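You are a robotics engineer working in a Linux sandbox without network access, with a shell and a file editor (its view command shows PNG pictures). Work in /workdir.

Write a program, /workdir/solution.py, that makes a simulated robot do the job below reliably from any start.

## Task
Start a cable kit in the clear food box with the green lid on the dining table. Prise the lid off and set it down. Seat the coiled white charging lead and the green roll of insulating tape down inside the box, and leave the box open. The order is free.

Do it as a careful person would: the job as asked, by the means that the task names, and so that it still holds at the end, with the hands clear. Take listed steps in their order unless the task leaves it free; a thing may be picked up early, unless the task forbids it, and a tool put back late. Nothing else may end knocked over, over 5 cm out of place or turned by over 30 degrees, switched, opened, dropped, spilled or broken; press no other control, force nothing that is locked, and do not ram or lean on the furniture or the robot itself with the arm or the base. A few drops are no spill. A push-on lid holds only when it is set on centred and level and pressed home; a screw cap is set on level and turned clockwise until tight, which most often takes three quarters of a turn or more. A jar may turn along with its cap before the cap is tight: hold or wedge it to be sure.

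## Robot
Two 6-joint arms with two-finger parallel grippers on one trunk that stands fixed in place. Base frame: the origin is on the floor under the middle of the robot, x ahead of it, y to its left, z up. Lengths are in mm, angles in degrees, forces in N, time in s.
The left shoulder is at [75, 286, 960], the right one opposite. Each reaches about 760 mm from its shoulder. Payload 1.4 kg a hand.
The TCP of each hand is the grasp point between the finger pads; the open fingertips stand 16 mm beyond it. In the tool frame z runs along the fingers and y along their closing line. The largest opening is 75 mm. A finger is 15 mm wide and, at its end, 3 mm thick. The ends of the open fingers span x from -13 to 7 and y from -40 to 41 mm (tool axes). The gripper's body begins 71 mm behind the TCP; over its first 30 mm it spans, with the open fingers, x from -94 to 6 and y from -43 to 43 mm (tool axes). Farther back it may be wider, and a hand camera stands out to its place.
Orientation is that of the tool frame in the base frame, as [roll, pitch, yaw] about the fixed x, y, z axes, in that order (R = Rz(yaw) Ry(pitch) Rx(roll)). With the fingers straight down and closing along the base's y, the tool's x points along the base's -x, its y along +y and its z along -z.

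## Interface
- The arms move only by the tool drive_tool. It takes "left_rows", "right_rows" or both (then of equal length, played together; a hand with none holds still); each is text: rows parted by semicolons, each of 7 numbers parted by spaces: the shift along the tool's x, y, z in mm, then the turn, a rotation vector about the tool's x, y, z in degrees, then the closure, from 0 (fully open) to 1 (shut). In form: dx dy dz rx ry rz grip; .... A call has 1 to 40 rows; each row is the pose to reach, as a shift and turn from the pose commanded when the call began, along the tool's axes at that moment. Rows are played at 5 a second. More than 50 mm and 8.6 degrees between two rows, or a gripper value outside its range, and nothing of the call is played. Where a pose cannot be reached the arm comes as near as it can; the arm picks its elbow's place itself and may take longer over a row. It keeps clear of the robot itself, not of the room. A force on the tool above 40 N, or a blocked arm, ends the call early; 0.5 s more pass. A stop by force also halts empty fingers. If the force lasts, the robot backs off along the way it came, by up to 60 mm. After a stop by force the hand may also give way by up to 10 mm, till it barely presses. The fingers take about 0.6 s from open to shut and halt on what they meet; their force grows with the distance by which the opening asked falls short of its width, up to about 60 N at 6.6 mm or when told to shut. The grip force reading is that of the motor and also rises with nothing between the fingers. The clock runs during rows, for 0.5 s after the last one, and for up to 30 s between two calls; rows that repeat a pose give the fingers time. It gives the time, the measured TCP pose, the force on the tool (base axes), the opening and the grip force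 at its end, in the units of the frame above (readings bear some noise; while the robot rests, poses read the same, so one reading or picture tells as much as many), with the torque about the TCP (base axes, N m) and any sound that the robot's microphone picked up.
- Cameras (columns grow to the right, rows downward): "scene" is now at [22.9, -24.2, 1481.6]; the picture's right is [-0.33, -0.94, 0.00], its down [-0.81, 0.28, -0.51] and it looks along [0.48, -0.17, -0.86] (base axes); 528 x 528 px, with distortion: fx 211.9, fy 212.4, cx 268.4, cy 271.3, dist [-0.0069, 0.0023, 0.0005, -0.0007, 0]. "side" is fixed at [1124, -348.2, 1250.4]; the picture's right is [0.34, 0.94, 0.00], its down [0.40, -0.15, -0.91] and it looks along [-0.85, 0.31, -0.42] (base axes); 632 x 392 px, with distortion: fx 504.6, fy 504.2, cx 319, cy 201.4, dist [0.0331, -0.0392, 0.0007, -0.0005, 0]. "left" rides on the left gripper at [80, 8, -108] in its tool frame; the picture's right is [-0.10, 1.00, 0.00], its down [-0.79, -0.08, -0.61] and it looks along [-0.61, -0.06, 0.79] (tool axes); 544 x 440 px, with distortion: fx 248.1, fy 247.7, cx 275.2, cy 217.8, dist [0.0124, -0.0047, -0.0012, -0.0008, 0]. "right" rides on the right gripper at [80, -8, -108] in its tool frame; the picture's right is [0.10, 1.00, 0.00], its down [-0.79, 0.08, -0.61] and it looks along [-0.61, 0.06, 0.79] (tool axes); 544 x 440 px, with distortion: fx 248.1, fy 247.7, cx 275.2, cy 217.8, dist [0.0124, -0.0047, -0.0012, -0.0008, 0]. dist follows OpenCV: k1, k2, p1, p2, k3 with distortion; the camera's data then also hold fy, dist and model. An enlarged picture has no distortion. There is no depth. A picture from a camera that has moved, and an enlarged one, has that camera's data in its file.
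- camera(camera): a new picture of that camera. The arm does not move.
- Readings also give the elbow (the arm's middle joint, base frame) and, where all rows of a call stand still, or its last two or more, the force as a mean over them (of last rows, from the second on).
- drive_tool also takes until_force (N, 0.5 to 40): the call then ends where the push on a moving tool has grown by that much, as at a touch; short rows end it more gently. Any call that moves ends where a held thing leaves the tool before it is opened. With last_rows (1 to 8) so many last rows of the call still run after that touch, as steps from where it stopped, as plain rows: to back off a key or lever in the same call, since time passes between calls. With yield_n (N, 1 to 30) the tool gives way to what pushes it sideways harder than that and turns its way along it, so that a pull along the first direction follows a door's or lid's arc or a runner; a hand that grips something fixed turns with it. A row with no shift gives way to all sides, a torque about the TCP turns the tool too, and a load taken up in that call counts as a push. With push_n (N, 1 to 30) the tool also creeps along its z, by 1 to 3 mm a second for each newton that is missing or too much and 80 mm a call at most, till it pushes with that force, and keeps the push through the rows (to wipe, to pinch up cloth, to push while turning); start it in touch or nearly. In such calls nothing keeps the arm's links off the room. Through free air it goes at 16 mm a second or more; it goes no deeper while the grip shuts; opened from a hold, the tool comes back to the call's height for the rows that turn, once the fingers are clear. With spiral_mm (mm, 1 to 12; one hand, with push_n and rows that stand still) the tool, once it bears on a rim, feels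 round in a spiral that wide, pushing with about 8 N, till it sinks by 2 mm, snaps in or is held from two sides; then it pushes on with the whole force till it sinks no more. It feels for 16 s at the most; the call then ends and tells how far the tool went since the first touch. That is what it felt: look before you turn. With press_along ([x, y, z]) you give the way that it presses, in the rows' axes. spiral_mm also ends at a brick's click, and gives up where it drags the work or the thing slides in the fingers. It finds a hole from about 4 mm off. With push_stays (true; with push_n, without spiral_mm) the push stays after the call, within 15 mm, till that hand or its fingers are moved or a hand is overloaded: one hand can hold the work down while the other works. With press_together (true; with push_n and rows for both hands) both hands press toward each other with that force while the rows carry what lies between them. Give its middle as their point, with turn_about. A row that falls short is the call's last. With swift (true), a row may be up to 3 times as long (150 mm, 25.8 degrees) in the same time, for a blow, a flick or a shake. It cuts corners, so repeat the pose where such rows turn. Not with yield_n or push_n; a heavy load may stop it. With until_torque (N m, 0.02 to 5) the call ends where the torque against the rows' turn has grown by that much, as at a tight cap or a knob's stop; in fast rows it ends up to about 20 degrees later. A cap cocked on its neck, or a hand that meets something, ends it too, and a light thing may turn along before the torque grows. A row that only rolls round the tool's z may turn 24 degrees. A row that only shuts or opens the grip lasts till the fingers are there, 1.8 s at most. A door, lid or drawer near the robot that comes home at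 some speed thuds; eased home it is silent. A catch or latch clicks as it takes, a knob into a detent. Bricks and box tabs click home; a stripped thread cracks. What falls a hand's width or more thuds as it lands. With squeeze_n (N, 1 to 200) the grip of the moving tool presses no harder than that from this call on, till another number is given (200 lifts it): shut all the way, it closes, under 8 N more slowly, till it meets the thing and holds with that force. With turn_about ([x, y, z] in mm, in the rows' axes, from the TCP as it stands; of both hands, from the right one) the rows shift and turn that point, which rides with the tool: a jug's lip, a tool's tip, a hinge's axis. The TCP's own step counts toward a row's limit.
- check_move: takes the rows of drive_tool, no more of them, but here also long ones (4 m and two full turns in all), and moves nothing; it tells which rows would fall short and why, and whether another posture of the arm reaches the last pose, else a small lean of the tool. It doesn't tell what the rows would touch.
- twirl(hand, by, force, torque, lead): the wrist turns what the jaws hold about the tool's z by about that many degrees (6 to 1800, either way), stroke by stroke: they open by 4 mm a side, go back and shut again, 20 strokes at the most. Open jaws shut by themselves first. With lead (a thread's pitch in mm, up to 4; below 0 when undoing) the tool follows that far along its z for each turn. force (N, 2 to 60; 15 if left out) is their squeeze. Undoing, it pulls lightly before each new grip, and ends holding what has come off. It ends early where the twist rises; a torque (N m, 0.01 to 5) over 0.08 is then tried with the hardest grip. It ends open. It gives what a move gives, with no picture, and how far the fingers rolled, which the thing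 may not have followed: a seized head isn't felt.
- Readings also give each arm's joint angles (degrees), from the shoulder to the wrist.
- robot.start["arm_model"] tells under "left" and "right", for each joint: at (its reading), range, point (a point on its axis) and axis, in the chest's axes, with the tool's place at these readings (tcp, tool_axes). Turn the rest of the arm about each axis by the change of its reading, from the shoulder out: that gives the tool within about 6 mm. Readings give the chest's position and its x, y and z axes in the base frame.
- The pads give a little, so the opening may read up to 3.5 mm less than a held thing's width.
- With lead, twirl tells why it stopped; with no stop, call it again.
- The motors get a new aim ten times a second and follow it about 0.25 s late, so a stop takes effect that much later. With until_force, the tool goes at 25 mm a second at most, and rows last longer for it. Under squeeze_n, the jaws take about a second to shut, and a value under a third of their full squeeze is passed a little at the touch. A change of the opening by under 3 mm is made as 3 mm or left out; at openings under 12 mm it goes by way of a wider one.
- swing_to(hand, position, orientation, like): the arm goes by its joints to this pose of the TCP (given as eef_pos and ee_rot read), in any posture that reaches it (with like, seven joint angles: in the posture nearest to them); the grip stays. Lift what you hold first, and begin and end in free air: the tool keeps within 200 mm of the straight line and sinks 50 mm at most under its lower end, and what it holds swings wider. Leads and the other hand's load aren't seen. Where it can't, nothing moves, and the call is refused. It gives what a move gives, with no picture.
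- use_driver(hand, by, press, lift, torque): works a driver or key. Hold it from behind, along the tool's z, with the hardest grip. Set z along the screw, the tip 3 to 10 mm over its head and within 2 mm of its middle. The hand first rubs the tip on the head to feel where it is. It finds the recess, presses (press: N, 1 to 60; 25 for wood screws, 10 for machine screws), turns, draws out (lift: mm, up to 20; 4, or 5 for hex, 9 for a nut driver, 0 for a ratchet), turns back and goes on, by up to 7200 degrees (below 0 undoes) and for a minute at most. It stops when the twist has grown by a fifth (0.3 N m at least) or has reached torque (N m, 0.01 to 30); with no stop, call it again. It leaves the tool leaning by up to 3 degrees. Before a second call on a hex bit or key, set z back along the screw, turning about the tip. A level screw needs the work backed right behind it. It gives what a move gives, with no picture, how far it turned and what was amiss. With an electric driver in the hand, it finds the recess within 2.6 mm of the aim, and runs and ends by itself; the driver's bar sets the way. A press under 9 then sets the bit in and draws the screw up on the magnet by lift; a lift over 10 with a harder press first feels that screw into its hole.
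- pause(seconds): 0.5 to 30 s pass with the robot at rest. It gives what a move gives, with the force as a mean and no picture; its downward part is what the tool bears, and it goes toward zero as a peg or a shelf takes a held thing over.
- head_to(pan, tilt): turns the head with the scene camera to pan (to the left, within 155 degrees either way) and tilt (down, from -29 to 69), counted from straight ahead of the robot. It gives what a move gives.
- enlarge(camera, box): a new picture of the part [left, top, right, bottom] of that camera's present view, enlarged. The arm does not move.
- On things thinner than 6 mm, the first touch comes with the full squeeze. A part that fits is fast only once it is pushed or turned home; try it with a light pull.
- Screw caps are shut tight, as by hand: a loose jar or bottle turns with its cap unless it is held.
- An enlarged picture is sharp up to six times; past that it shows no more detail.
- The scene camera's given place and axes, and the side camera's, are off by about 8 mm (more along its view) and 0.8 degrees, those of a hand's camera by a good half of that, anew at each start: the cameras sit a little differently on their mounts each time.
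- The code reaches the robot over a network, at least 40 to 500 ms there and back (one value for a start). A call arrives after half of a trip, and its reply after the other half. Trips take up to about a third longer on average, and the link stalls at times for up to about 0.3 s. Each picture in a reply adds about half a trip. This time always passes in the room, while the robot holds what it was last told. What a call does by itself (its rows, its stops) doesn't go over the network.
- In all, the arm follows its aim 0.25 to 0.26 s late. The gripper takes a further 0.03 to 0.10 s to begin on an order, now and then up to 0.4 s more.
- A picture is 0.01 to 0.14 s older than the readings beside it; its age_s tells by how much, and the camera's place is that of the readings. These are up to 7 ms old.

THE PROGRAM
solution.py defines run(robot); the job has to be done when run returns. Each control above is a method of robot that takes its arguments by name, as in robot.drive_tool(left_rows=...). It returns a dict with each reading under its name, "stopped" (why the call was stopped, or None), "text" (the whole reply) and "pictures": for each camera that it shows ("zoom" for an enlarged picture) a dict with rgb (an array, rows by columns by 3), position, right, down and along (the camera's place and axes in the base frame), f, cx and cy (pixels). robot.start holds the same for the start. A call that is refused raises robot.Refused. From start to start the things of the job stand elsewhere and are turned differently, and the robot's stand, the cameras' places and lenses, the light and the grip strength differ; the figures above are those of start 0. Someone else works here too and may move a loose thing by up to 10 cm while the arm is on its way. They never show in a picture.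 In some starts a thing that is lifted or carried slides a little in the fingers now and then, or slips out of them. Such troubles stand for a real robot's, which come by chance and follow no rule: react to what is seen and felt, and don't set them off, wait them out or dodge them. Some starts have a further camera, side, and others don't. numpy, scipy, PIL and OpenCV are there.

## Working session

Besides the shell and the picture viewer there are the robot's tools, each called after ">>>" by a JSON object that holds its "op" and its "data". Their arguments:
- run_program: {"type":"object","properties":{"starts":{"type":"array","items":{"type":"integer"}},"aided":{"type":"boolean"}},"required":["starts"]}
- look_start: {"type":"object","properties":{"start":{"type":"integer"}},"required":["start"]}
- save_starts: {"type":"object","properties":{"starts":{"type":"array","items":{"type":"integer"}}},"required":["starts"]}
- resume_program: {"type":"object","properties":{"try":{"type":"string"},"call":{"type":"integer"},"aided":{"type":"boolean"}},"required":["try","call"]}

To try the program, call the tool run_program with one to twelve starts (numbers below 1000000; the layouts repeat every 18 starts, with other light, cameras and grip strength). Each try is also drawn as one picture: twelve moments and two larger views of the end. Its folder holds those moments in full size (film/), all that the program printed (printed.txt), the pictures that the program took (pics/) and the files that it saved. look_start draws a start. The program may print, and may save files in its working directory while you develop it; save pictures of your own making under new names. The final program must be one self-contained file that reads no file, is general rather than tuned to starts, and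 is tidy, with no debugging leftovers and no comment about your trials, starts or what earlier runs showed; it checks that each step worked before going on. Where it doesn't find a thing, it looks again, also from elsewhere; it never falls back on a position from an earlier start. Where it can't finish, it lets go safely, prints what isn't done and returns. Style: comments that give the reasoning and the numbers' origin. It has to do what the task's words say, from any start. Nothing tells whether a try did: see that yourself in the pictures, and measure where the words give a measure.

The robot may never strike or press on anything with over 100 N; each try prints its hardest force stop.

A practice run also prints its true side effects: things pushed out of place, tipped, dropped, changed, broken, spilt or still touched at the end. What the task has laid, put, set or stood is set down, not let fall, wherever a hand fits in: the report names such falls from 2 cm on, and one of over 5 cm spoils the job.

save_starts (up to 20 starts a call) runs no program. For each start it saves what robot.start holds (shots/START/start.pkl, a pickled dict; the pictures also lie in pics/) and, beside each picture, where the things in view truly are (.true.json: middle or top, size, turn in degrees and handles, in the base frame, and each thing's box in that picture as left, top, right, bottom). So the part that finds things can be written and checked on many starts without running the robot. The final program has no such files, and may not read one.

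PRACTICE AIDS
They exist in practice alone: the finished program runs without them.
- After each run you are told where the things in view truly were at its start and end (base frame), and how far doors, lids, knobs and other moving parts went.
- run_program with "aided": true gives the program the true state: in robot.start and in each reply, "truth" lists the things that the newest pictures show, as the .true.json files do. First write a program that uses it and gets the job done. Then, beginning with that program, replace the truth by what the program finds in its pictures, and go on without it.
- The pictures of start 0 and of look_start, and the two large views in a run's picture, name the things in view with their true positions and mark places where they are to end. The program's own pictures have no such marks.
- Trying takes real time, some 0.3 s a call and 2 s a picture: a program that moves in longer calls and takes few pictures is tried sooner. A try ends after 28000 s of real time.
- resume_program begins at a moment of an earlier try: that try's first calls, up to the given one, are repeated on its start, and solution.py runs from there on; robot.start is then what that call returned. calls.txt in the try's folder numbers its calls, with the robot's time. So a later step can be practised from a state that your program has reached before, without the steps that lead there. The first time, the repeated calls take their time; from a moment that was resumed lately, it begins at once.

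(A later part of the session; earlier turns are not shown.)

View /tmp/t.png

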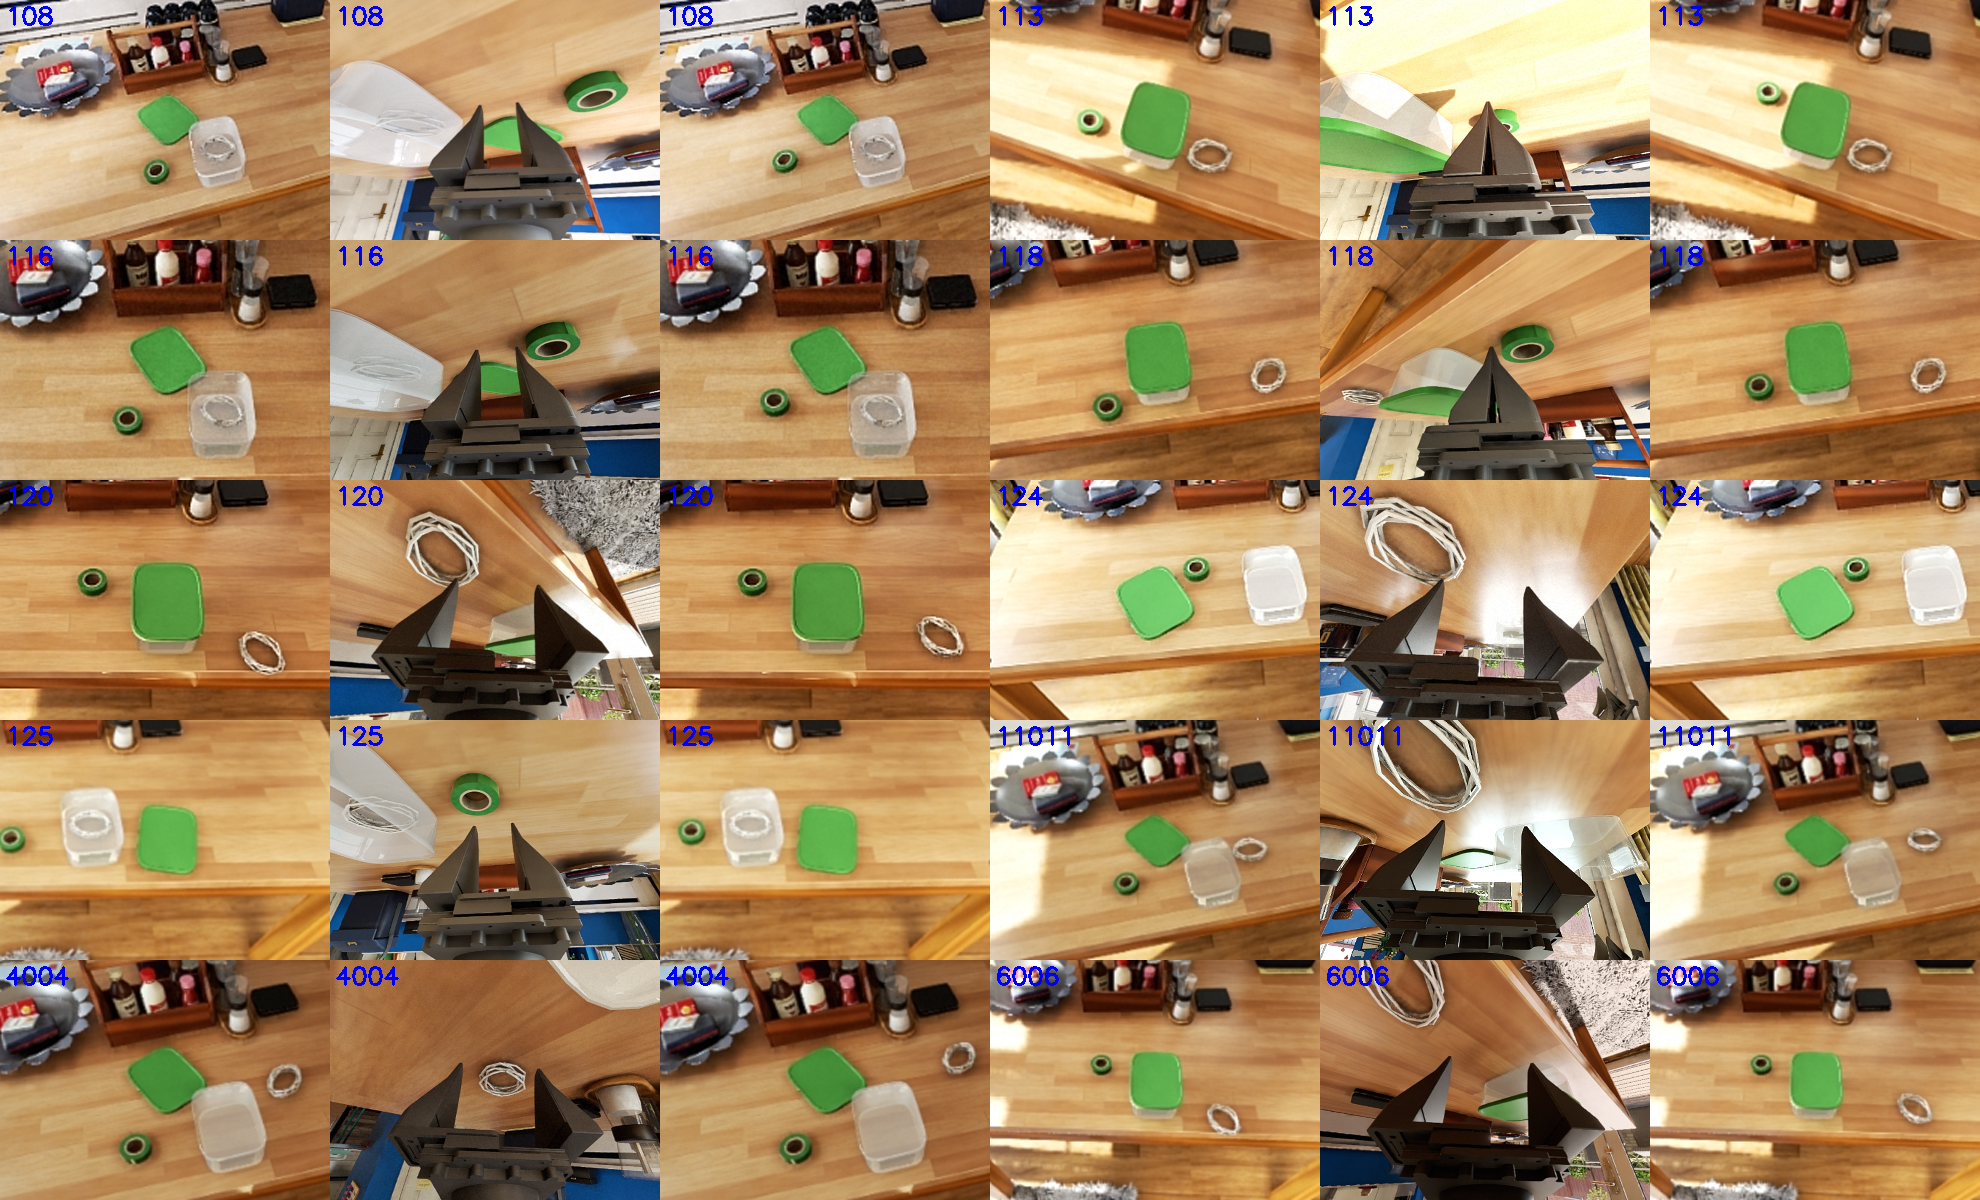

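>>> {"op": "run_program", "data": {"starts": [731245,48213,902117,315874,664029,127393,583662,259408,846751,410986,977534,193280]}}

```text
start 731245: the program ran to its end; ended at 270 s after 203 calls; force stops 0; side effects: none; picture: runs/079_start731245/film.png
truly, at the start (base frame, mm): food box middle [530.0, -50.0, 795.0], turned 0.0 degrees; coiled charging lead middle [606.0, -179.0, 771.0], turned -2.0 degrees; insulating tape middle [565.0, 171.0, 769.0], turned -175.0 degrees; lid middle [530.0, -50.0, 828.0], turned 0.0 degrees
truly, at the end (base frame, mm): food box middle [533.0, -56.0, 795.0], turned 2.0 degrees; coiled charging lead middle [558.0, -61.0, 775.0], turned -20.0 degrees; food box top [533.0, -56.0, 764.0], turned 2.0 degrees; insulating tape middle [492.0, -39.0, 773.0], turned -161.0 degrees
truly, parts that move: salt mill top turns from 0 (shut) to 360 (open) degrees: 0 at the start, 0 to 0 on the way, 0 at the end; pepper mill top turns from 0 (shut) to 360 (open) degrees: 0 at the start, 0 to 0 on the way, 0 at the end; wallet flap turns from 0 (shut) to 175 (open) degrees: -0 at the start, -0 to -0 on the way, -0 at the end
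Trouble: the lead is not where it was seen.
Trouble: a finger came down on the lead.
The lid is off, and the lead and the tape lie in the open box.

start 48213: the program ran to its end; ended at 333 s after 210 calls; force stops 0; side effects: none; picture: runs/079_start48213/film.png
truly, at the start (base frame, mm): food box middle [480.0, 50.0, 795.0], turned 0.0 degrees; coiled charging lead middle [614.0, -157.0, 771.0], turned -96.0 degrees; insulating tape middle [418.0, 346.0, 769.0], turned -42.0 degrees; lid middle [480.0, 50.0, 828.0], turned 0.0 degrees
truly, at the end (base frame, mm): food box middle [492.0, 41.0, 795.0], turned 1.0 degrees; coiled charging lead middle [521.0, 43.0, 775.0], turned -13.0 degrees; food box top [492.0, 41.0, 764.0], turned 1.0 degrees; insulating tape middle [446.0, 61.0, 773.0], turned -46.0 degrees; lid middle [538.0, 245.0, 765.0], turned 30.0 degrees
truly, parts that move: salt mill top turns from 0 (shut) to 360 (open) degrees: 0 at the start, 0 to 0 on the way, 0 at the end; pepper mill top turns from 0 (shut) to 360 (open) degrees: 0 at the start, 0 to 0 on the way, 0 at the end; wallet flap turns from 0 (shut) to 175 (open) degrees: -0 at the start, -0 to -0 on the way, -0 at the end
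Trouble: the lid's seal has not given.
The lid is off, and the lead and the tape lie in the open box.

start 902117: the program ran to its end; ended at 372 s after 271 calls; force stops 0; side effects: none; picture: runs/079_start902117/film.png
truly, at the start (base frame, mm): food box middle [480.0, 0.0, 795.0], turned 0.0 degrees; coiled charging lead middle [449.0, -195.0, 771.0], turned 92.0 degrees; insulating tape middle [385.0, 220.0, 769.0], turned 174.0 degrees; lid middle [480.0, 0.0, 828.0], turned 0.0 degrees
truly, at the end (base frame, mm): food box middle [478.0, -2.0, 795.0], turned 0.0 degrees; coiled charging lead middle [501.0, -9.0, 775.0], turned 148.0 degrees; food box top [478.0, -2.0, 764.0], turned 0.0 degrees; insulating tape middle [431.0, 18.0, 773.0], turned -167.0 degrees
truly, parts that move: salt mill top turns from 0 (shut) to 360 (open) degrees: 0 at the start, 0 to 0 on the way, 0 at the end; pepper mill top turns from 0 (shut) to 360 (open) degrees: 0 at the start, 0 to 0 on the way, 0 at the end; wallet flap turns from 0 (shut) to 175 (open) degrees: -0 at the start, -0 to -0 on the way, -0 at the end
Trouble: the tape is not where it was seen.
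Trouble: the lid's seal has not given.
The lid is off, and the lead and the tape lie in the open box.

start 315874: the program ran to its end; ended at 276 s after 201 calls; force stops 0; side effects: none; picture: runs/079_start315874/film.png
truly, at the start (base frame, mm): food box middle [530.0, 0.0, 795.0], turned 0.0 degrees; coiled charging lead middle [479.0, -248.0, 771.0], turned -130.0 degrees; insulating tape middle [454.0, 127.0, 769.0], turned -132.0 degrees; lid middle [530.0, 0.0, 828.0], turned 0.0 degrees
truly, at the end (base frame, mm): food box middle [536.0, 7.0, 795.0], turned 5.0 degrees; coiled charging lead middle [566.0, 12.0, 775.0], turned -9.0 degrees; food box top [536.0, 7.0, 764.0], turned 5.0 degrees; insulating tape middle [490.0, -8.0, 773.0], turned -116.0 degrees; lid middle [640.0, -170.0, 765.0], turned -28.0 degrees
truly, parts that move: salt mill top turns from 0 (shut) to 360 (open) degrees: 0 at the start, 0 to 0 on the way, 0 at the end; pepper mill top turns from 0 (shut) to 360 (open) degrees: 0 at the start, 0 to 0 on the way, 0 at the end; wallet flap turns from 0 (shut) to 175 (open) degrees: -0 at the start, -0 to -0 on the way, -0 at the end
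The lid is off, and the lead and the tape lie in the open box.

start 664029: the program ran to its end; ended at 567 s after 325 calls; force stops 0; side effects: none; picture: runs/079_start664029/film.png
truly, at the start (base frame, mm): food box middle [480.0, 50.0, 795.0], turned 0.0 degrees; coiled charging lead middle [614.0, -157.0, 771.0], turned -96.0 degrees; food box top [480.0, 50.0, 764.0], turned 0.0 degrees; insulating tape middle [418.0, 346.0, 769.0], turned -42.0 degrees; lid middle [480.0, 50.0, 828.0], turned 0.0 degrees
truly, at the end (base frame, mm): food box middle [478.0, 61.0, 795.0], turned 4.0 degrees; coiled charging lead middle [614.0, -157.0, 771.0], turned -96.0 degrees; food box top [478.0, 61.0, 764.0], turned 4.0 degrees; insulating tape middle [418.0, 346.0, 769.0], turned -42.0 degrees; lid middle [474.0, 167.0, 801.0], turned 2.0 degrees
truly, parts that move: salt mill top turns from 0 (shut) to 360 (open) degrees: 0 at the start, 0 to 0 on the way, 0 at the end; pepper mill top turns from 0 (shut) to 360 (open) degrees: 0 at the start, 0 to 0 on the way, 0 at the end; wallet flap turns from 0 (shut) to 175 (open) degrees: -0 at the start, -0 to -0 on the way, -0 at the end
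Trouble: the box comes along with the lid.
Trouble: an arm met something on its way.
Trouble: the lid is not where it was seen.
Trouble: the lid is not in the hand.
Trouble: the lid is not where it was seen.
Trouble: the lid is not where it was seen.
Trouble: the lid is not where it was seen.
Trouble: the lid is not where it was seen.
Trouble: the lid is not where it was seen.
Not done: take the lid off, seat the lead, seat the tape

start 127393: the program ran to its end; ended at 294 s after 171 calls; force stops 0; side effects: none; picture: runs/079_start127393/film.png
truly, at the start (base frame, mm): food box middle [480.0, 50.0, 795.0], turned 0.0 degrees; coiled charging lead middle [540.0, -131.0, 771.0], turned 87.0 degrees; food box top [480.0, 50.0, 764.0], turned 0.0 degrees; insulating tape middle [501.0, 291.0, 769.0], turned 7.0 degrees; lid middle [480.0, 50.0, 828.0], turned 0.0 degrees
truly, at the end (base frame, mm): food box middle [484.0, 44.0, 795.0], turned 2.0 degrees; coiled charging lead middle [507.0, 39.0, 775.0], turned 156.0 degrees; food box top [484.0, 44.0, 764.0], turned 2.0 degrees; insulating tape middle [436.0, 63.0, 773.0], turned 7.0 degrees
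truly, parts that move: salt mill top turns from 0 (shut) to 360 (open) degrees: 0 at the start, 0 to 0 on the way, 0 at the end; pepper mill top turns from 0 (shut) to 360 (open) degrees: 0 at the start, 0 to 0 on the way, 0 at the end; wallet flap turns from 0 (shut) to 175 (open) degrees: -0 at the start, -0 to -0 on the way, -0 at the end
The lid is off, and the lead and the tape lie in the open box.

start 583662: the program ran to its end; ended at 290 s after 198 calls; force stops 0; side effects: none; picture: runs/079_start583662/film.png
truly, at the start (base frame, mm): food box middle [530.0, -50.0, 795.0], turned 0.0 degrees; coiled charging lead middle [445.0, -232.0, 771.0], turned -52.0 degrees; insulating tape middle [622.0, 106.0, 769.0], turned 129.0 degrees; lid middle [530.0, -50.0, 828.0], turned 0.0 degrees
truly, at the end (base frame, mm): food box middle [537.0, -44.0, 795.0], turned -5.0 degrees; coiled charging lead middle [563.0, -55.0, 775.0], turned -30.0 degrees; food box top [537.0, -44.0, 764.0], turned -5.0 degrees; insulating tape middle [493.0, -17.0, 773.0], turned 139.0 degrees; lid middle [652.0, -221.0, 765.0], turned -29.0 degrees
truly, parts that move: salt mill top turns from 0 (shut) to 360 (open) degrees: 0 at the start, 0 to 0 on the way, 0 at the end; pepper mill top turns from 0 (shut) to 360 (open) degrees: 0 at the start, 0 to 0 on the way, 0 at the end; wallet flap turns from 0 (shut) to 175 (open) degrees: -0 at the start, -0 to -0 on the way, -0 at the end
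The lid is off, and the lead and the tape lie in the open box.

start 259408: the program ran to its end; ended at 286 s after 202 calls; force stops 0; side effects: none; picture: runs/079_start259408/film.png
truly, at the start (base frame, mm): food box middle [530.0, 0.0, 795.0], turned 0.0 degrees; coiled charging lead middle [479.0, -248.0, 771.0], turned -130.0 degrees; insulating tape middle [454.0, 127.0, 769.0], turned -132.0 degrees; lid middle [530.0, 0.0, 828.0], turned 0.0 degrees
truly, at the end (base frame, mm): food box middle [539.0, 1.0, 795.0], turned 4.0 degrees; coiled charging lead middle [566.0, 7.0, 775.0], turned -8.0 degrees; food box top [539.0, 1.0, 764.0], turned 4.0 degrees; insulating tape middle [492.0, 18.0, 773.0], turned -73.0 degrees; lid middle [636.0, -173.0, 765.0], turned -30.0 degrees
truly, parts that move: salt mill top turns from 0 (shut) to 360 (open) degrees: 0 at the start, 0 to 0 on the way, 0 at the end; pepper mill top turns from 0 (shut) to 360 (open) degrees: 0 at the start, 0 to 0 on the way, 0 at the end; wallet flap turns from 0 (shut) to 175 (open) degrees: -0 at the start, -0 to -0 on the way, -0 at the end
The lid is off, and the lead and the tape lie in the open box.

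start 846751: the program ran to its end; ended at 297 s after 193 calls; force stops 0; side effects: none; picture: runs/079_start846751/film.png
truly, at the start (base frame, mm): food box middle [530.0, -50.0, 795.0], turned 0.0 degrees; coiled charging lead middle [606.0, -179.0, 771.0], turned -2.0 degrees; insulating tape middle [565.0, 171.0, 769.0], turned -175.0 degrees; lid middle [530.0, -50.0, 828.0], turned 0.0 degrees
truly, at the end (base frame, mm): food box middle [534.0, -58.0, 795.0], turned 4.0 degrees; coiled charging lead middle [560.0, -50.0, 775.0], turned 3.0 degrees; food box top [534.0, -58.0, 764.0], turned 4.0 degrees; insulating tape middle [487.0, -38.0, 773.0], turned -164.0 degrees
truly, parts that move: salt mill top turns from 0 (shut) to 360 (open) degrees: 0 at the start, 0 to 0 on the way, 0 at the end; pepper mill top turns from 0 (shut) to 360 (open) degrees: 0 at the start, 0 to 0 on the way, 0 at the end; wallet flap turns from 0 (shut) to 175 (open) degrees: -0 at the start, -0 to -0 on the way, -0 at the end
Trouble: a finger came down on the lead.
The lid is off, and the lead and the tape lie in the open box.

start 410986: the program ran to its end; ended at 290 s after 204 calls; force stops 0; side effects: none; picture: runs/079_start410986/film.png
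truly, at the start (base frame, mm): food box middle [530.0, 0.0, 795.0], turned 0.0 degrees; coiled charging lead middle [479.0, -248.0, 771.0], turned -130.0 degrees; insulating tape middle [454.0, 127.0, 769.0], turned -132.0 degrees; lid middle [530.0, 0.0, 828.0], turned 0.0 degrees
truly, at the end (base frame, mm): food box middle [532.0, 6.0, 795.0], turned 5.0 degrees; coiled charging lead middle [561.0, 8.0, 775.0], turned -9.0 degrees; food box top [532.0, 6.0, 764.0], turned 5.0 degrees; insulating tape middle [487.0, 10.0, 773.0], turned -121.0 degrees; lid middle [635.0, -171.0, 765.0], turned -27.0 degrees
truly, parts that move: salt mill top turns from 0 (shut) to 360 (open) degrees: 0 at the start, 0 to 0 on the way, 0 at the end; wallet flap turns from 0 (shut) to 175 (open) degrees: -0 at the start, -0 to -0 on the way, -0 at the end; pepper mill top turns from 0 (shut) to 360 (open) degrees: 0 at the start, 0 to 0 on the way, 0 at the end
The lid is off, and the lead and the tape lie in the open box.

start 977534: the program ran to its end; ended at 268 s after 174 calls; force stops 0; side effects: none; picture: runs/079_start977534/film.png
truly, at the start (base frame, mm): food box middle [480.0, -50.0, 795.0], turned 0.0 degrees; coiled charging lead middle [591.0, -207.0, 771.0], turned -133.0 degrees; food box top [480.0, -50.0, 764.0], turned 0.0 degrees; insulating tape middle [492.0, 139.0, 769.0], turned -121.0 degrees; lid middle [480.0, -50.0, 828.0], turned 0.0 degrees
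truly, at the end (base frame, mm): food box middle [479.0, -53.0, 795.0], turned 1.0 degrees; coiled charging lead middle [505.0, -57.0, 775.0], turned -22.0 degrees; food box top [479.0, -53.0, 764.0], turned 1.0 degrees; insulating tape middle [433.0, -32.0, 773.0], turned -107.0 degrees
truly, parts that move: salt mill top turns from 0 (shut) to 360 (open) degrees: 0 at the start, 0 to 0 on the way, 0 at the end; pepper mill top turns from 0 (shut) to 360 (open) degrees: 0 at the start, 0 to 0 on the way, 0 at the end; wallet flap turns from 0 (shut) to 175 (open) degrees: -0 at the start, -0 to -0 on the way, -0 at the end
The lid is off, and the lead and the tape lie in the open box.

start 193280: the program ran to its end; ended at 275 s after 190 calls; force stops 0; side effects: none; picture: runs/079_start193280/film.png
truly, at the start (base frame, mm): food box middle [480.0, 50.0, 795.0], turned 0.0 degrees; coiled charging lead middle [545.0, -106.0, 771.0], turned 52.0 degrees; food box top [480.0, 50.0, 764.0], turned 0.0 degrees; insulating tape middle [392.0, 200.0, 769.0], turned 81.0 degrees; lid middle [480.0, 50.0, 828.0], turned 0.0 degrees
truly, at the end (base frame, mm): food box middle [484.0, 45.0, 795.0], turned -5.0 degrees; coiled charging lead middle [510.0, 34.0, 775.0], turned 162.0 degrees; food box top [484.0, 45.0, 764.0], turned -5.0 degrees; insulating tape middle [439.0, 71.0, 773.0], turned 80.0 degrees; lid middle [561.0, 230.0, 765.0], turned 28.0 degrees
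truly, parts that move: salt mill top turns from 0 (shut) to 360 (open) degrees: 0 at the start, 0 to 0 on the way, 0 at the end; pepper mill top turns from 0 (shut) to 360 (open) degrees: 0 at the start, 0 to 0 on the way, 0 at the end; wallet flap turns from 0 (shut) to 175 (open) degrees: -0 at the start, -0 to -0 on the way, -0 at the end
The lid is off, and the lead and the tape lie in the open box.
```

```bash
cd /workdir; cat > dev/sh.py <<'E'
import cv2,numpy as np,glob,sys
r,a,b=sys.argv[1],int(sys.argv[2]),int(sys.argv[3])
skip=set(sys.argv[4].split(',')) if len(sys.argv)>4 else set()
ps=sorted(glob.glob(f'/workdir/runs/{r}/pics/*.png'),key=lambda p:int(p.split('/')[-1].split('_')[0]))
ims=[];prev=['','']
for p in ps:
    n,k=p.split('/')[-1][:-4].split('_'); two=prev; prev=[prev[1],k]
    if not a<=int(n)<=b or n in skip: continue
    if k=='zoom' and two[1]=='zoom': continue
    im=cv2.imread(p)
    if k=='scene':
        g=((im[...,1].astype(int)-im[...,[0,2]].max(2))>30); ys,xs=np.nonzero(g[150:400,130:400]); cx,cy=int(np.median(xs))+130,int(np.median(ys))+150
        im=im[cy-70:cy+70,cx-84:cx+84]
    im=cv2.resize(im,(384,320),interpolation=cv2.INTER_CUBIC if k=='scene' else cv2.INTER_AREA); cv2.putText(im,n+k,(5,24),0,0.8,(255,0,0),2); ims.append(im)
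while len(ims)%5: ims.append(ims[0]*0)
cv2.imwrite('/tmp/t.png',np.vstack([np.hstack(ims[i:i+5]) for i in range(0,len(ims),5)]))
E
ls runs/079_start664029/pics/*.png | xargs -n1 basename | tr '\n' ' '; python3 dev/sh.py 079_start664029 34 175; sed -n 55,150p runs/079_start664029/calls.txt | tr '\n' '|'
```

```text
000_left.png 000_right.png 000_scene.png 000_side.png 002_zoom.png 003_zoom.png 005_zoom.png 006_zoom.png 010_scene.png 011_zoom.png 013_left.png 014_right.png 017_left.png 018_right.png 020_left.png 021_right.png 024_left.png 025_right.png 027_left.png 028_right.png 031_left.png 032_right.png 036_scene.png 037_zoom.png 038_zoom.png 039_zoom.png 042_left.png 046_left.png 050_left.png 074_scene.png 075_zoom.png 076_zoom.png 077_zoom.png 080_left.png 084_left.png 089_left.png 097_left.png 098_scene.png 110_scene.png 111_zoom.png 112_zoom.png 113_zoom.png 115_right.png 119_right.png 122_right.png 136_scene.png 137_zoom.png 139_left.png 143_right.png 146_left.png 150_right.png 153_left.png 156_zoom.png 157_zoom.png 159_left.png 163_scene.png 164_zoom.png 166_left.png 170_right.png 173_left.png 177_right.png 180_left.png 182_zoom.png 183_zoom.png 186_right.png 190_right.png 194_right.png 207_scene.png 208_zoom.png 210_left.png 213_right.png 217_left.png 220_right.png 224_left.png 226_zoom.png 227_zoom.png 229_left.png 232_scene.png 233_zoom.png 235_left.png 238_right.png 242_left.png 245_right.png 248_left.png 251_zoom.png 252_zoom.png 254_right.png 258_right.png 262_right.png 266_scene.png 267_zoom.png 269_left.png 272_right.png 276_left.png 279_right.png 282_left.png 284_zoom.png 285_zoom.png 287_left.png 291_scene.png 292_zoom.png 294_left.png 297_right.png 300_left.png 304_right.png 307_left.png 309_zoom.png 310_zoom.png 312_right.png 316_right.png 321_right.png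 324_scene.png 325_zoom.png 327_left.png 330_right.png 333_left.png 337_right.png 340_left.png 342_zoom.png 343_zoom.png 345_left.png 348_scene.png 349_zoom.png 351_left.png 354_right.png 357_left.png 360_right.png 364_left.png 366_zoom.png 367_zoom.png 55 64.3 s drive_tool|56 65.7 s drive_tool|57 68.1 s drive_tool|58 69.6 s drive_tool|59 71.4 s drive_tool|60 73.2 s drive_tool|61 77.9 s drive_tool|62 78.0 s camera|63 78.1 s enlarge|64 78.4 s enlarge|65 79.3 s enlarge|66 83.5 s drive_tool|67 83.6 s camera|68 85.6 s drive_tool|69 86.8 s drive_tool|70 88.0 s drive_tool|71 88.0 s camera|72 90.1 s drive_tool|73 91.3 s drive_tool|74 92.5 s drive_tool|75 92.5 s camera|76 94.2 s drive_tool|77 95.4 s drive_tool|78 96.6 s drive_tool|79 98.0 s drive_tool|80 100.7 s drive_tool|81 100.8 s camera|82 101.2 s camera|83 102.3 s drive_tool|84 103.2 s drive_tool|85 106.5 s drive_tool|86 107.6 s drive_tool|87 109.0 s drive_tool|88 110.9 s drive_tool|89 112.1 s drive_tool|90 114.2 s drive_tool|91 118.0 s drive_tool|92 118.1 s camera|93 118.2 s enlarge|94 118.5 s enlarge|95 119.5 s enlarge|96 123.9 s drive_tool|97 124.0 s camera|98 126.1 s drive_tool|99 127.2 s drive_tool|100 127.3 s camera|101 129.3 s drive_tool|102 130.5 s drive_tool|103 130.5 s camera|104 132.5 s drive_tool|105 133.7 s drive_tool|106 134.8 s drive_tool|107 136.2 s drive_tool|108 139.8 s drive_tool|109 141.2 s drive_tool|110 143.1 s drive_tool|111 144.2 s drive_tool|112 145.9 s drive_tool|113 149.7 s drive_tool|114 149.8 s camera|115 149.9 s enlarge|116 153.6 s drive_tool|117 153.7 s camera|118 156.9 s drive_tool|119 163.8 s drive_tool|120 163.9 s camera|121 167.1 s drive_tool|122 170.8 s drive_tool|123 170.8 s camera|124 173.9 s drive_tool|125 177.5 s drive_tool|126 177.6 s camera|127 180.6 s drive_tool|128 183.0 s drive_tool|129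 183.1 s camera|130 185.6 s drive_tool|131 186.1 s enlarge|132 187.1 s enlarge|133 191.7 s drive_tool|134 191.8 s camera|135 194.0 s drive_tool|136 197.8 s drive_tool|137 197.9 s camera|138 198.0 s enlarge|139 201.7 s drive_tool|140 201.7 s camera|141 205.0 s drive_tool|142 211.9 s drive_tool|143 211.9 s camera|144 215.2 s drive_tool|145 218.9 s drive_tool|146 218.9 s camera|147 222.0 s drive_tool|148 225.6 s drive_tool|149 225.7 s camera|150 228.8 s drive_tool|
```

View /tmp/t.png

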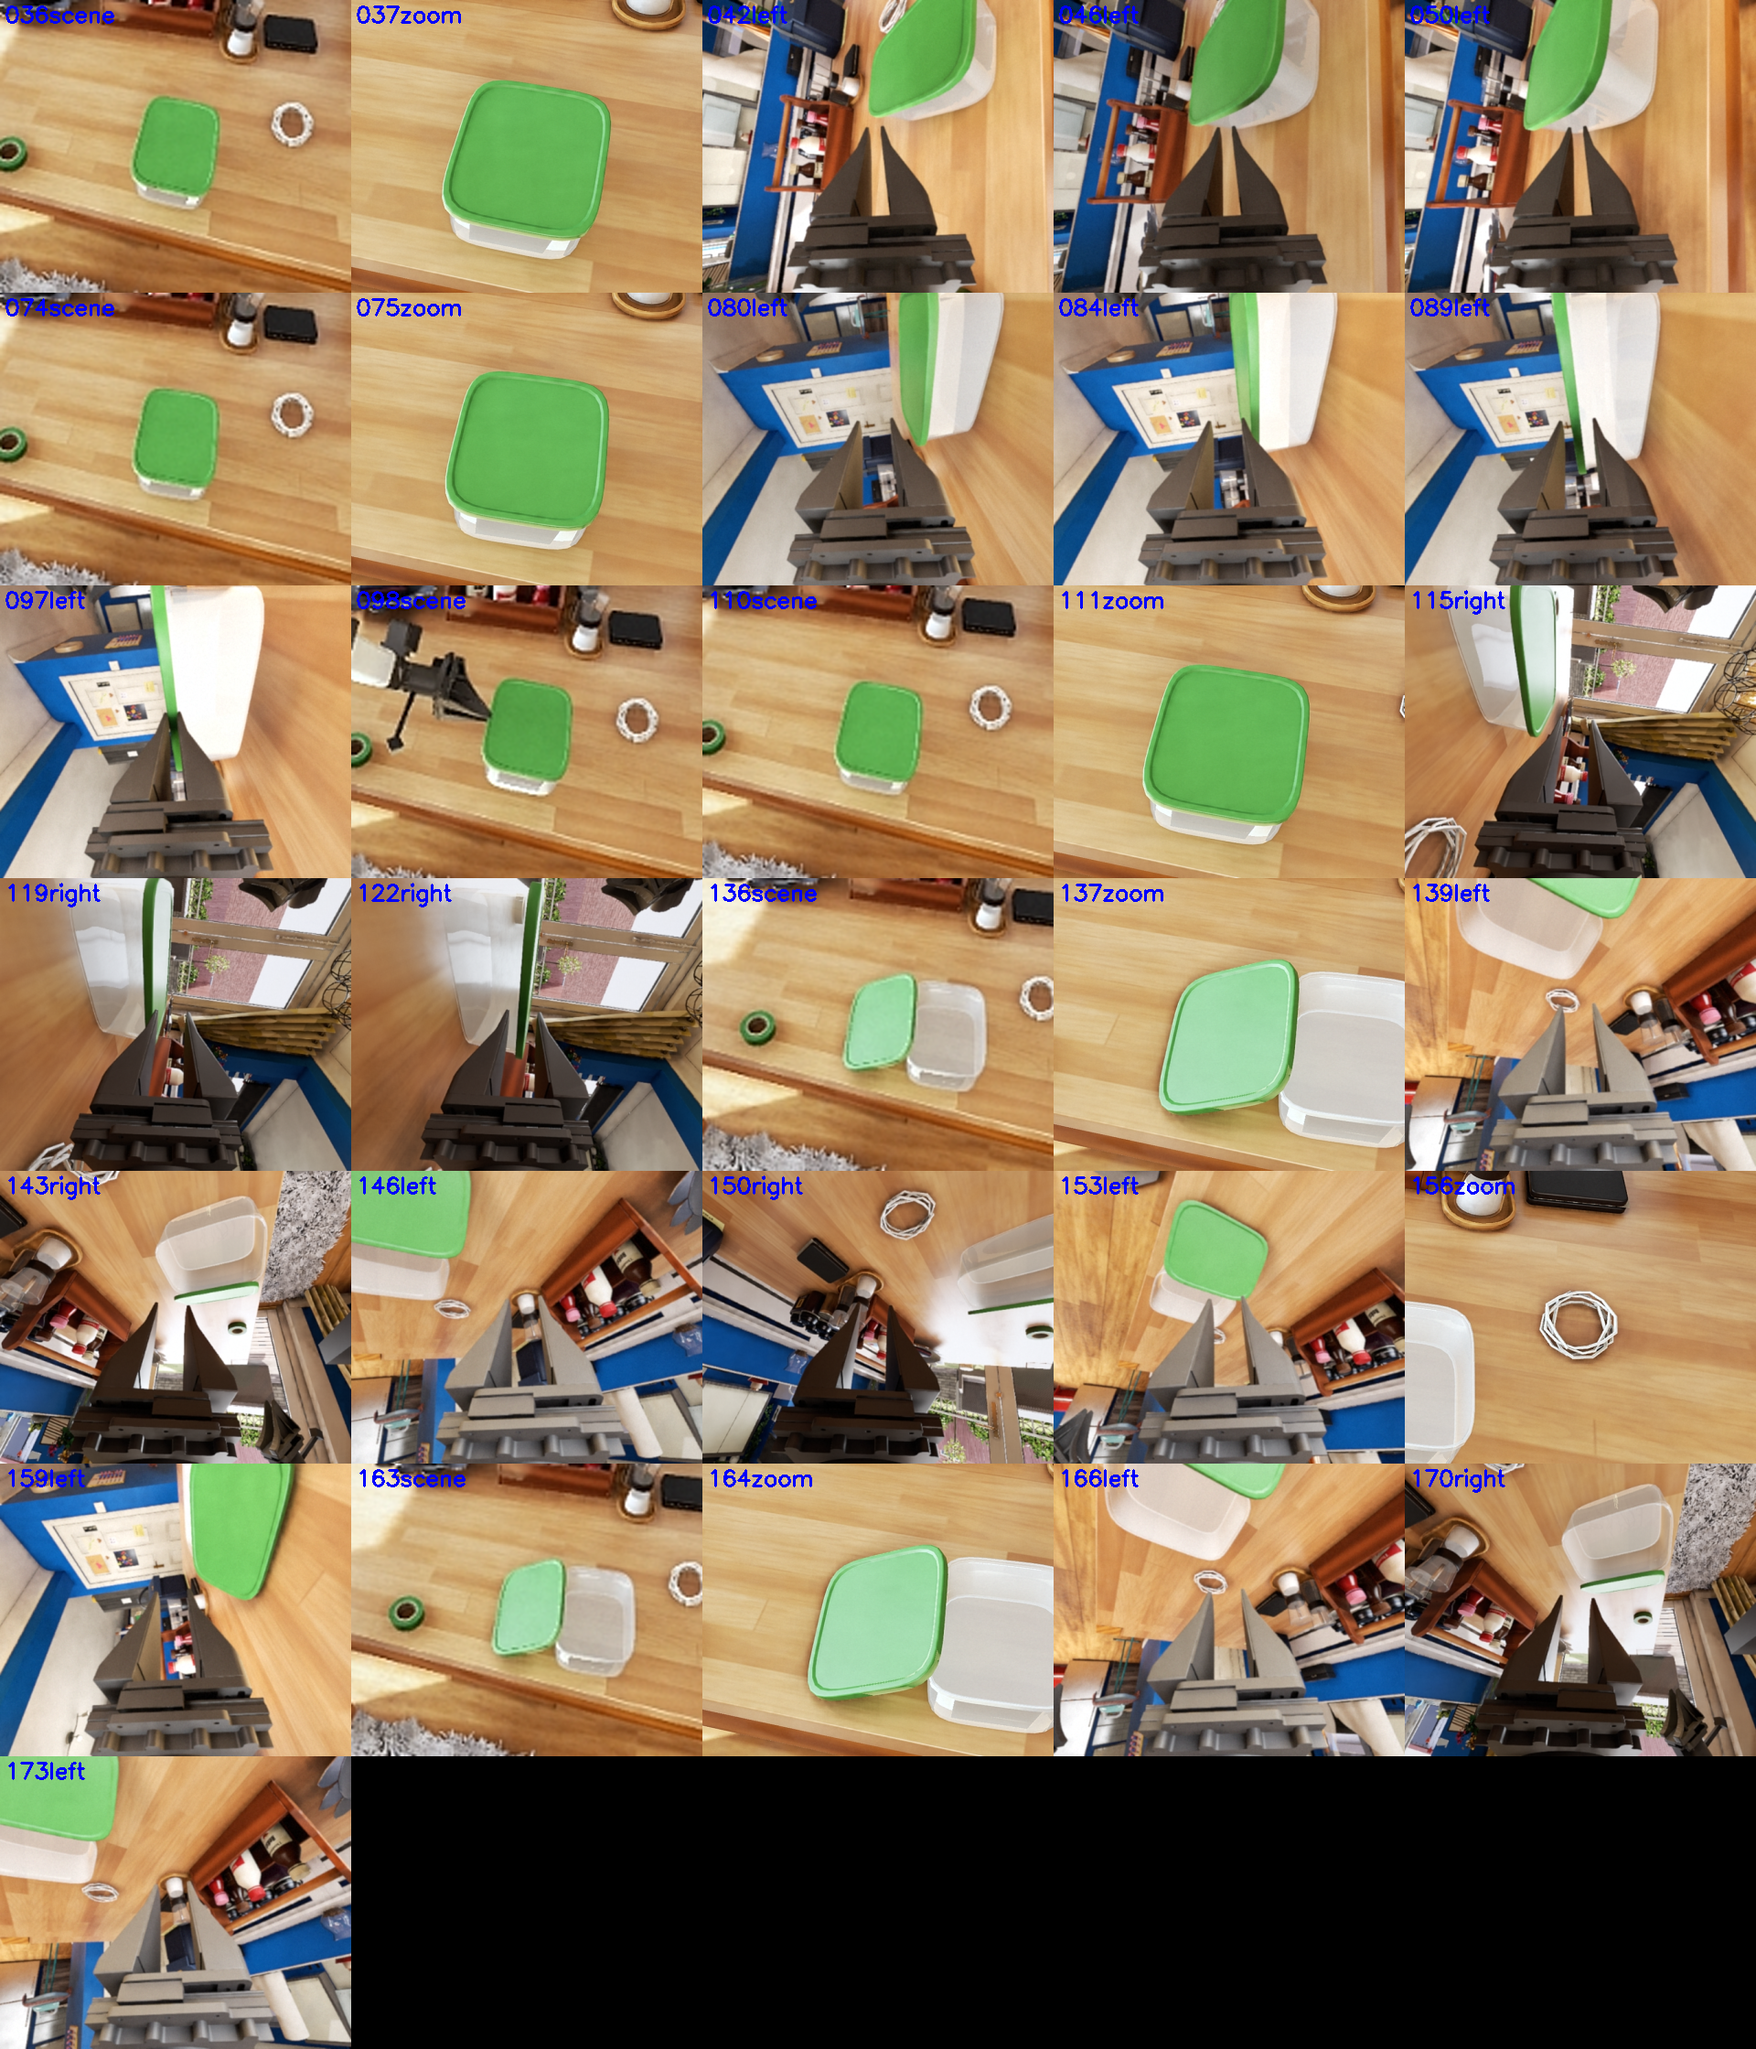

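```bash
cd /workdir; cat > solution.py <<'E'
import numpy as np
def run(robot):
    s=robot.start
    print(s['text'][:1800]); print('stopped',s.get('stopped'),s.get('heard'))
    for c in ('right','scene','side'):
        try: r=robot.camera(camera=c)
        except robot.Refused as e: print(e); continue
        print([(t.get('name'),t.get('centre'),t.get('tilt'),t.get('yaw')) for t in r.get('truth',[]) if 'lid' in str(t.get('name')) or 'box' in str(t.get('name'))])
E
cat src/90_debug.py
```

```text
# ---- debug layer
import pickle,sys,time
np.set_printoptions(precision=1,suppress=True,linewidth=170)
class Dbg: last=None; truth=None; n=0; verbose=True; log=[]; body=None; snaps={}
def thing(n):
    t=[t for t in Dbg.truth if t['name']==n and 'centre' in t and t['centre'][0]<790]
    return t[0] if t else Dbg.known.get(n)
Dbg.known={}; Dbg.said={}
def tr():
    if not Dbg.truth: return ''
    o=[]
    for n,k in (('food box','box'),('lid','lid'),('coiled charging lead','coil'),('insulating tape','tape')):
        t=thing(n)
        if t:
            s=f"{k} {[int(round(v)) for v in t['centre']]} y{t['yaw']:.0f} t{t['tilt']}"
            if Dbg.said.get(k)!=s: o.append(s)
            Dbg.said[k]=s; Dbg.known[n]=t
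    return ' | '.join(o)
_call=Body.call
def call(self,name,**a):
    r=_call(self,name,**a); Dbg.n+=1; Dbg.body=self; Dbg.last=r if 'left_eef_pos' in r else Dbg.last
    if r.get('truth'): Dbg.truth=r['truth']
    t=tr()
    if name=='drive_tool' and (Dbg.verbose or (t and Dbg.verbose is not None) or r.get('heard') or r['stopped']):
        s=' ; '.join(f"{arm.side[0]} {arm.pose[0]} F{np.array(r[arm.side+'_wrist_force']).round().astype(int)} g{arm.gap:.0f}" for arm in self.arms if arm.side+'_rows' in a)
        print(f'[{Dbg.n}]',s,r['stopped'] or '',r.get('heard') or '',t)
    elif t and Dbg.verbose is not None: print(f'[{Dbg.n}]',name,t)
    if 'short' in r['text'] or 'reach' in r['text']: print('   TEXT',r['text'][:300])
    if Dbg.n-1 in Dbg.snaps or True:
        pass
    return r
Body.call=call
def state(b): return dict(q=[a.q.copy() for a in b.arms],table=b.table,head=b.head_error.copy(),arms=[(a.offset.copy(),a.mount.copy(),a.command.copy(),a.gap_command) for a in b.arms])
_play=Body.play
def play(self,*a,**k):
    r=_play(self,*a,**k); Dbg.snaps[Dbg.n]=state(self); return r
Body.play=play
_look=Body.look
def look(self,arm=None,box=None):
    v=_look(self,arm,box); v.n=Dbg.n; Dbg.snaps[Dbg.n]=state(self)
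    Dbg.log.append(dict(n=Dbg.n,side=arm and arm.side,box=box,rgb=cv2.imencode('.png',v.rgb)[1],matrix=v.matrix,dist=v.distortion,pose=v.pose,hand=arm and arm.pose,gap=arm and arm.gap,
        truth={n:thing(n) for n in ('food box','lid','coiled charging lead','insulating tape')} if Dbg.truth else None,tag=sys._getframe(2 if sys._getframe(1).f_code.co_name=='look_closely' else 1).f_code.co_name,table=self.table))
    return v
Body.look=look
_fit=fit_lid
def fit_lid(view,guess,spread,pivot=None):
    f=_fit(view,guess,spread,pivot)
    if Dbg.verbose:
        if f: print('   fit',getattr(view,'n',''),view.arm and view.arm.side[0],len(f[1]),f[0][0],'d',f[0][0]-guess[0],'rot',turn_of(f[0][1]),*(('tool',within(f[0],view.arm.pose[0]),'y',(f[0][1].T@view.arm.pose[1][:,1]*100).round()) if view.arm else ()))
        else: print('   fit',getattr(view,'n',''),'NONE')
    return f
_adjust=adjust
def adjust(body,lid,s):
    t=time.process_time(); r=_adjust(body,lid,s); print('adjust',len(s),r[0][0],round(yaw_of(r[0]),1),'worst %.2f'%r[1],body.left.offset,body.right.offset,body.head_error,body.left.mount,body.right.mount,'%.1fs'%(time.process_time()-t)); return r
def side(body,X,w=90):
    p=Dbg.start['pictures']['side']; d=np.array(X,float)-p['position']; z=d@p['along']; u,v=p['cx']+p['f']*(d@p['right'])/z,p['cy']+p['f']*(d@p['down'])/z
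    h=w*392/632; u=np.clip(u,w,632-w); v=np.clip(v,h,392-h)
    body.call('enlarge',camera='side',box=[int(u-w),int(v-h),int(u+w),int(v+h)])
def begin(robot,resume=None):
    Dbg.truth=robot.start.get('truth'); Dbg.start=robot.start
    if resume:
        run,n=resume; st,snaps=pickle.load(open(f'/workdir/runs/{run}/state.pkl','rb')); Dbg.start=st
        class R: start={**st,**{k:v for k,v in robot.start.items() if k not in('arm_model','chest position','chest axes')}}
        body=Body(R); body.robot=robot; s=snaps[max(k for k in snaps if k<=n)]; Dbg.n=n; Dbg.snaps={k:v for k,v in snaps.items() if k<=n}
        body.table=s['table']; body.head_error=s['head']
        for a,(o,m,c,g) in zip(body.arms,s['arms']): a.offset,a.mount,a.command,a.gap_command=o,m,c,g
    else: body=Body(robot)
    print(tr()); return body
def finish():
    st=dict(Dbg.start); st['pictures']={k:{a:b for a,b in p.items() if a!='rgb'} for k,p in st['pictures'].items()}
    pickle.dump((st,Dbg.snaps),open('state.pkl','wb')); pickle.dump(Dbg.log,open('views.pkl','wb'))
def true_pose(n,dz=0):
    t=thing(n); return lying(*(np.array(t['centre'],float)+[0,0,dz]),t['yaw']+90*('lead' in n))
def snap(body,arm):
    if 'side' in Dbg.start['pictures'] and Dbg.snaps_on: side(body,arm.pose[0]+arm.pose[1][:,2]*50,110)
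Dbg.snap=staticmethod(snap); Dbg.snaps_on=True
def true_things():
    return {TAPE:true_pose('insulating tape',9.5),COIL:true_pose('coiled charging lead',11)}
def true_things_cal(body,shift):
    t=true_things(); return {TAPE:(t[TAPE][0]+shift,t[TAPE][1]),Kind('c',52,52,22):(t[COIL][0]+shift,t[COIL][1])}
def probe(body,S,lid):
    if not Dbg.probing: return
    f=(_fit(body.look(S),lid,[8]*3+[4]*3,S.pose[0]) or (lid,))[0]; d=np.array([0,S.sign*(S.gap/2+3),0])
    u,l=within(f,placed(S.pose,TIP_CORNER-d)),within(f,placed(S.pose,TIP_CORNER+d)); z=f[1].T@S.pose[1]
    print(f"   g{S.gap:.1f} G{Dbg.last[S.side+'_grasp_force']} up {u[0]:.0f},{abs(u[1]):.1f},{u[2]:.1f} low {l[0]:.1f},{abs(l[1]):.1f},{l[2]:.1f} lead {np.degrees(np.arcsin(-z[1,1])):.1f} nz {abs(z[1,2]):.2f} p {np.degrees(np.arcsin(-z[2,2])):.0f} z{S.pose[0][2]:.0f}",np.array(Dbg.last[S.side+'_wrist_force']).round().astype(int),np.array(Dbg.last[body.other(S).side+'_wrist_force']).round().astype(int),f"y{thing('food box')['yaw']:.0f},{thing('lid')['yaw']:.0f} t{thing('food box')['tilt']},{thing('lid')['tilt']}" if Dbg.truth else '',body.sounds)
Dbg.probe=staticmethod(probe); Dbg.probing=True
```

>>> {"op": "resume_program", "data": {"try": "079_start664029", "call": 108, "aided": true}}

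```text
start 664029: the program ran to its end; ended at 140 s after 3 calls; force stops 0; side effects: none; picture: runs/080_start664029/film.png
truly, at the start (base frame, mm): food box middle [480.0, 50.0, 795.0], turned 0.0 degrees; coiled charging lead middle [614.0, -157.0, 771.0], turned -96.0 degrees; food box top [480.0, 50.0, 764.0], turned 0.0 degrees; insulating tape middle [418.0, 346.0, 769.0], turned -42.0 degrees; lid middle [480.0, 50.0, 828.0], turned 0.0 degrees
truly, at the end (base frame, mm): food box middle [473.0, 12.0, 795.0], turned 4.0 degrees; coiled charging lead middle [614.0, -157.0, 771.0], turned -96.0 degrees; food box top [473.0, 12.0, 764.0], turned 4.0 degrees; insulating tape middle [418.0, 346.0, 769.0], turned -42.0 degrees; lid middle [472.0, 127.0, 801.0], turned 7.0 degrees; salt mill top middle [803.0, -44.0, 881.0], turned to 0.0 degrees (shut 0.0, open 360.0); salt mill middle [803.0, -44.0, 810.0], turned -90.0 degrees; mill tray middle [848.0, -38.0, 767.0], turned -82.0 degrees; lid middle [853.0, 68.0, 886.0], turned -30.0 degrees; chilli sauce bottle middle [853.0, 68.0, 829.0], turned -30.0 degrees; pepper mill top middle [892.0, -32.0, 881.0], turned to 0.0 degrees (shut 0.0, open 360.0); mayonnaise bottle middle [852.0, 153.0, 847.0], turned -40.0 degrees; pepper mill middle [892.0, -32.0, 810.0], turned -90.0 degrees; lid middle [852.0, 153.0, 921.0], turned -40.0 degrees; wallet flap middle [872.0, -155.0, 780.0], turned to -0.0 degrees (shut 0.0, open 175.0); wallet middle [872.0, -155.0, 766.0], turned -86.0 degrees
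truly, parts that move: salt mill top turns from 0 (shut) to 360 (open) degrees: 0 at the start, 0 to 0 on the way, 0 at the end; pepper mill top turns from 0 (shut) to 360 (open) degrees: 0 at the start, 0 to 0 on the way, 0 at the end; wallet flap turns from 0 (shut) to 175 (open) degrees: -0 at the start, -0 to -0 on the way, -0 at the end
time: 139.8
left_eef_pos: [344.0, 404.9, 991.3]
left_ee_rot: [178.1, 34.8, 146.2]
left_wrist_force: [-0.6, -0.4, -0.4]
left_torque: [0.01, -0.01, 0.02]
left_finger_gap: 25.5
left_grasp_force: 0.1
left_joint angles: [-29.8, -6.3, 0.0, 110.0, 57.2, 60.3, -57.9]
left_elbow: [51.9, 294.9, 1222.0]
right_eef_pos: [479.5, -35.2, 881.7]
right_ee_rot: [94.9, -1.4, -178.0]
right_wrist_force: [-0.1, 0.2, 0.6]
right_torque: [-0.01, 0.0, 0.0]
right_finger_gap: 0.0
right_grasp_force: 38.0
right_joint angles: [12.1, 55.7, 0.0, 93.8, -33.1, 11.1, 65.4]
right_elbow: [293.0, -249.9, 1109.1]
right joints allow a turn about the tool's z of: [50.0, -190.0]
chest position: [-0.1, -0.1, 960.0]
chest axes: [[1.0, 0.0, 0.0], [0.0, 1.0, 0.0], [0.0, 0.0, 1.0]]
head pan, tilt: [14.3, 45.0]
stopped in row 12 (right hand): the held thing left the tool; the commanded pose is now the measured one
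stopped stopped in row 12 (right hand): the held thing left the tool; the commanded pose is now the measured one None
[('food box', [473.0, 12.0, 795.0], 0, 4.0), ('food box', None, None, 4.0), ('lid', [472.0, 127.0, 801.0], 31, 7.0), ('lid', [853.0, 68.0, 886.0], 0, -30.0), ('lid', [852.0, 153.0, 921.0], 0, -40.0)]
[('food box', [473.0, 12.0, 795.0], 0, 4.0), ('food box', None, None, 4.0), ('lid', [472.0, 127.0, 801.0], 31, 7.0), ('lid', [853.0, 68.0, 886.0], 0, -30.0), ('lid', [852.0, 153.0, 921.0], 0, -40.0)]
[('food box', [473.0, 12.0, 795.0], 0, 4.0), ('food box', None, None, 4.0), ('lid', [472.0, 127.0, 801.0], 31, 7.0), ('lid', [853.0, 68.0, 886.0], 0, -30.0), ('lid', [852.0, 153.0, 921.0], 0, -40.0)]
```

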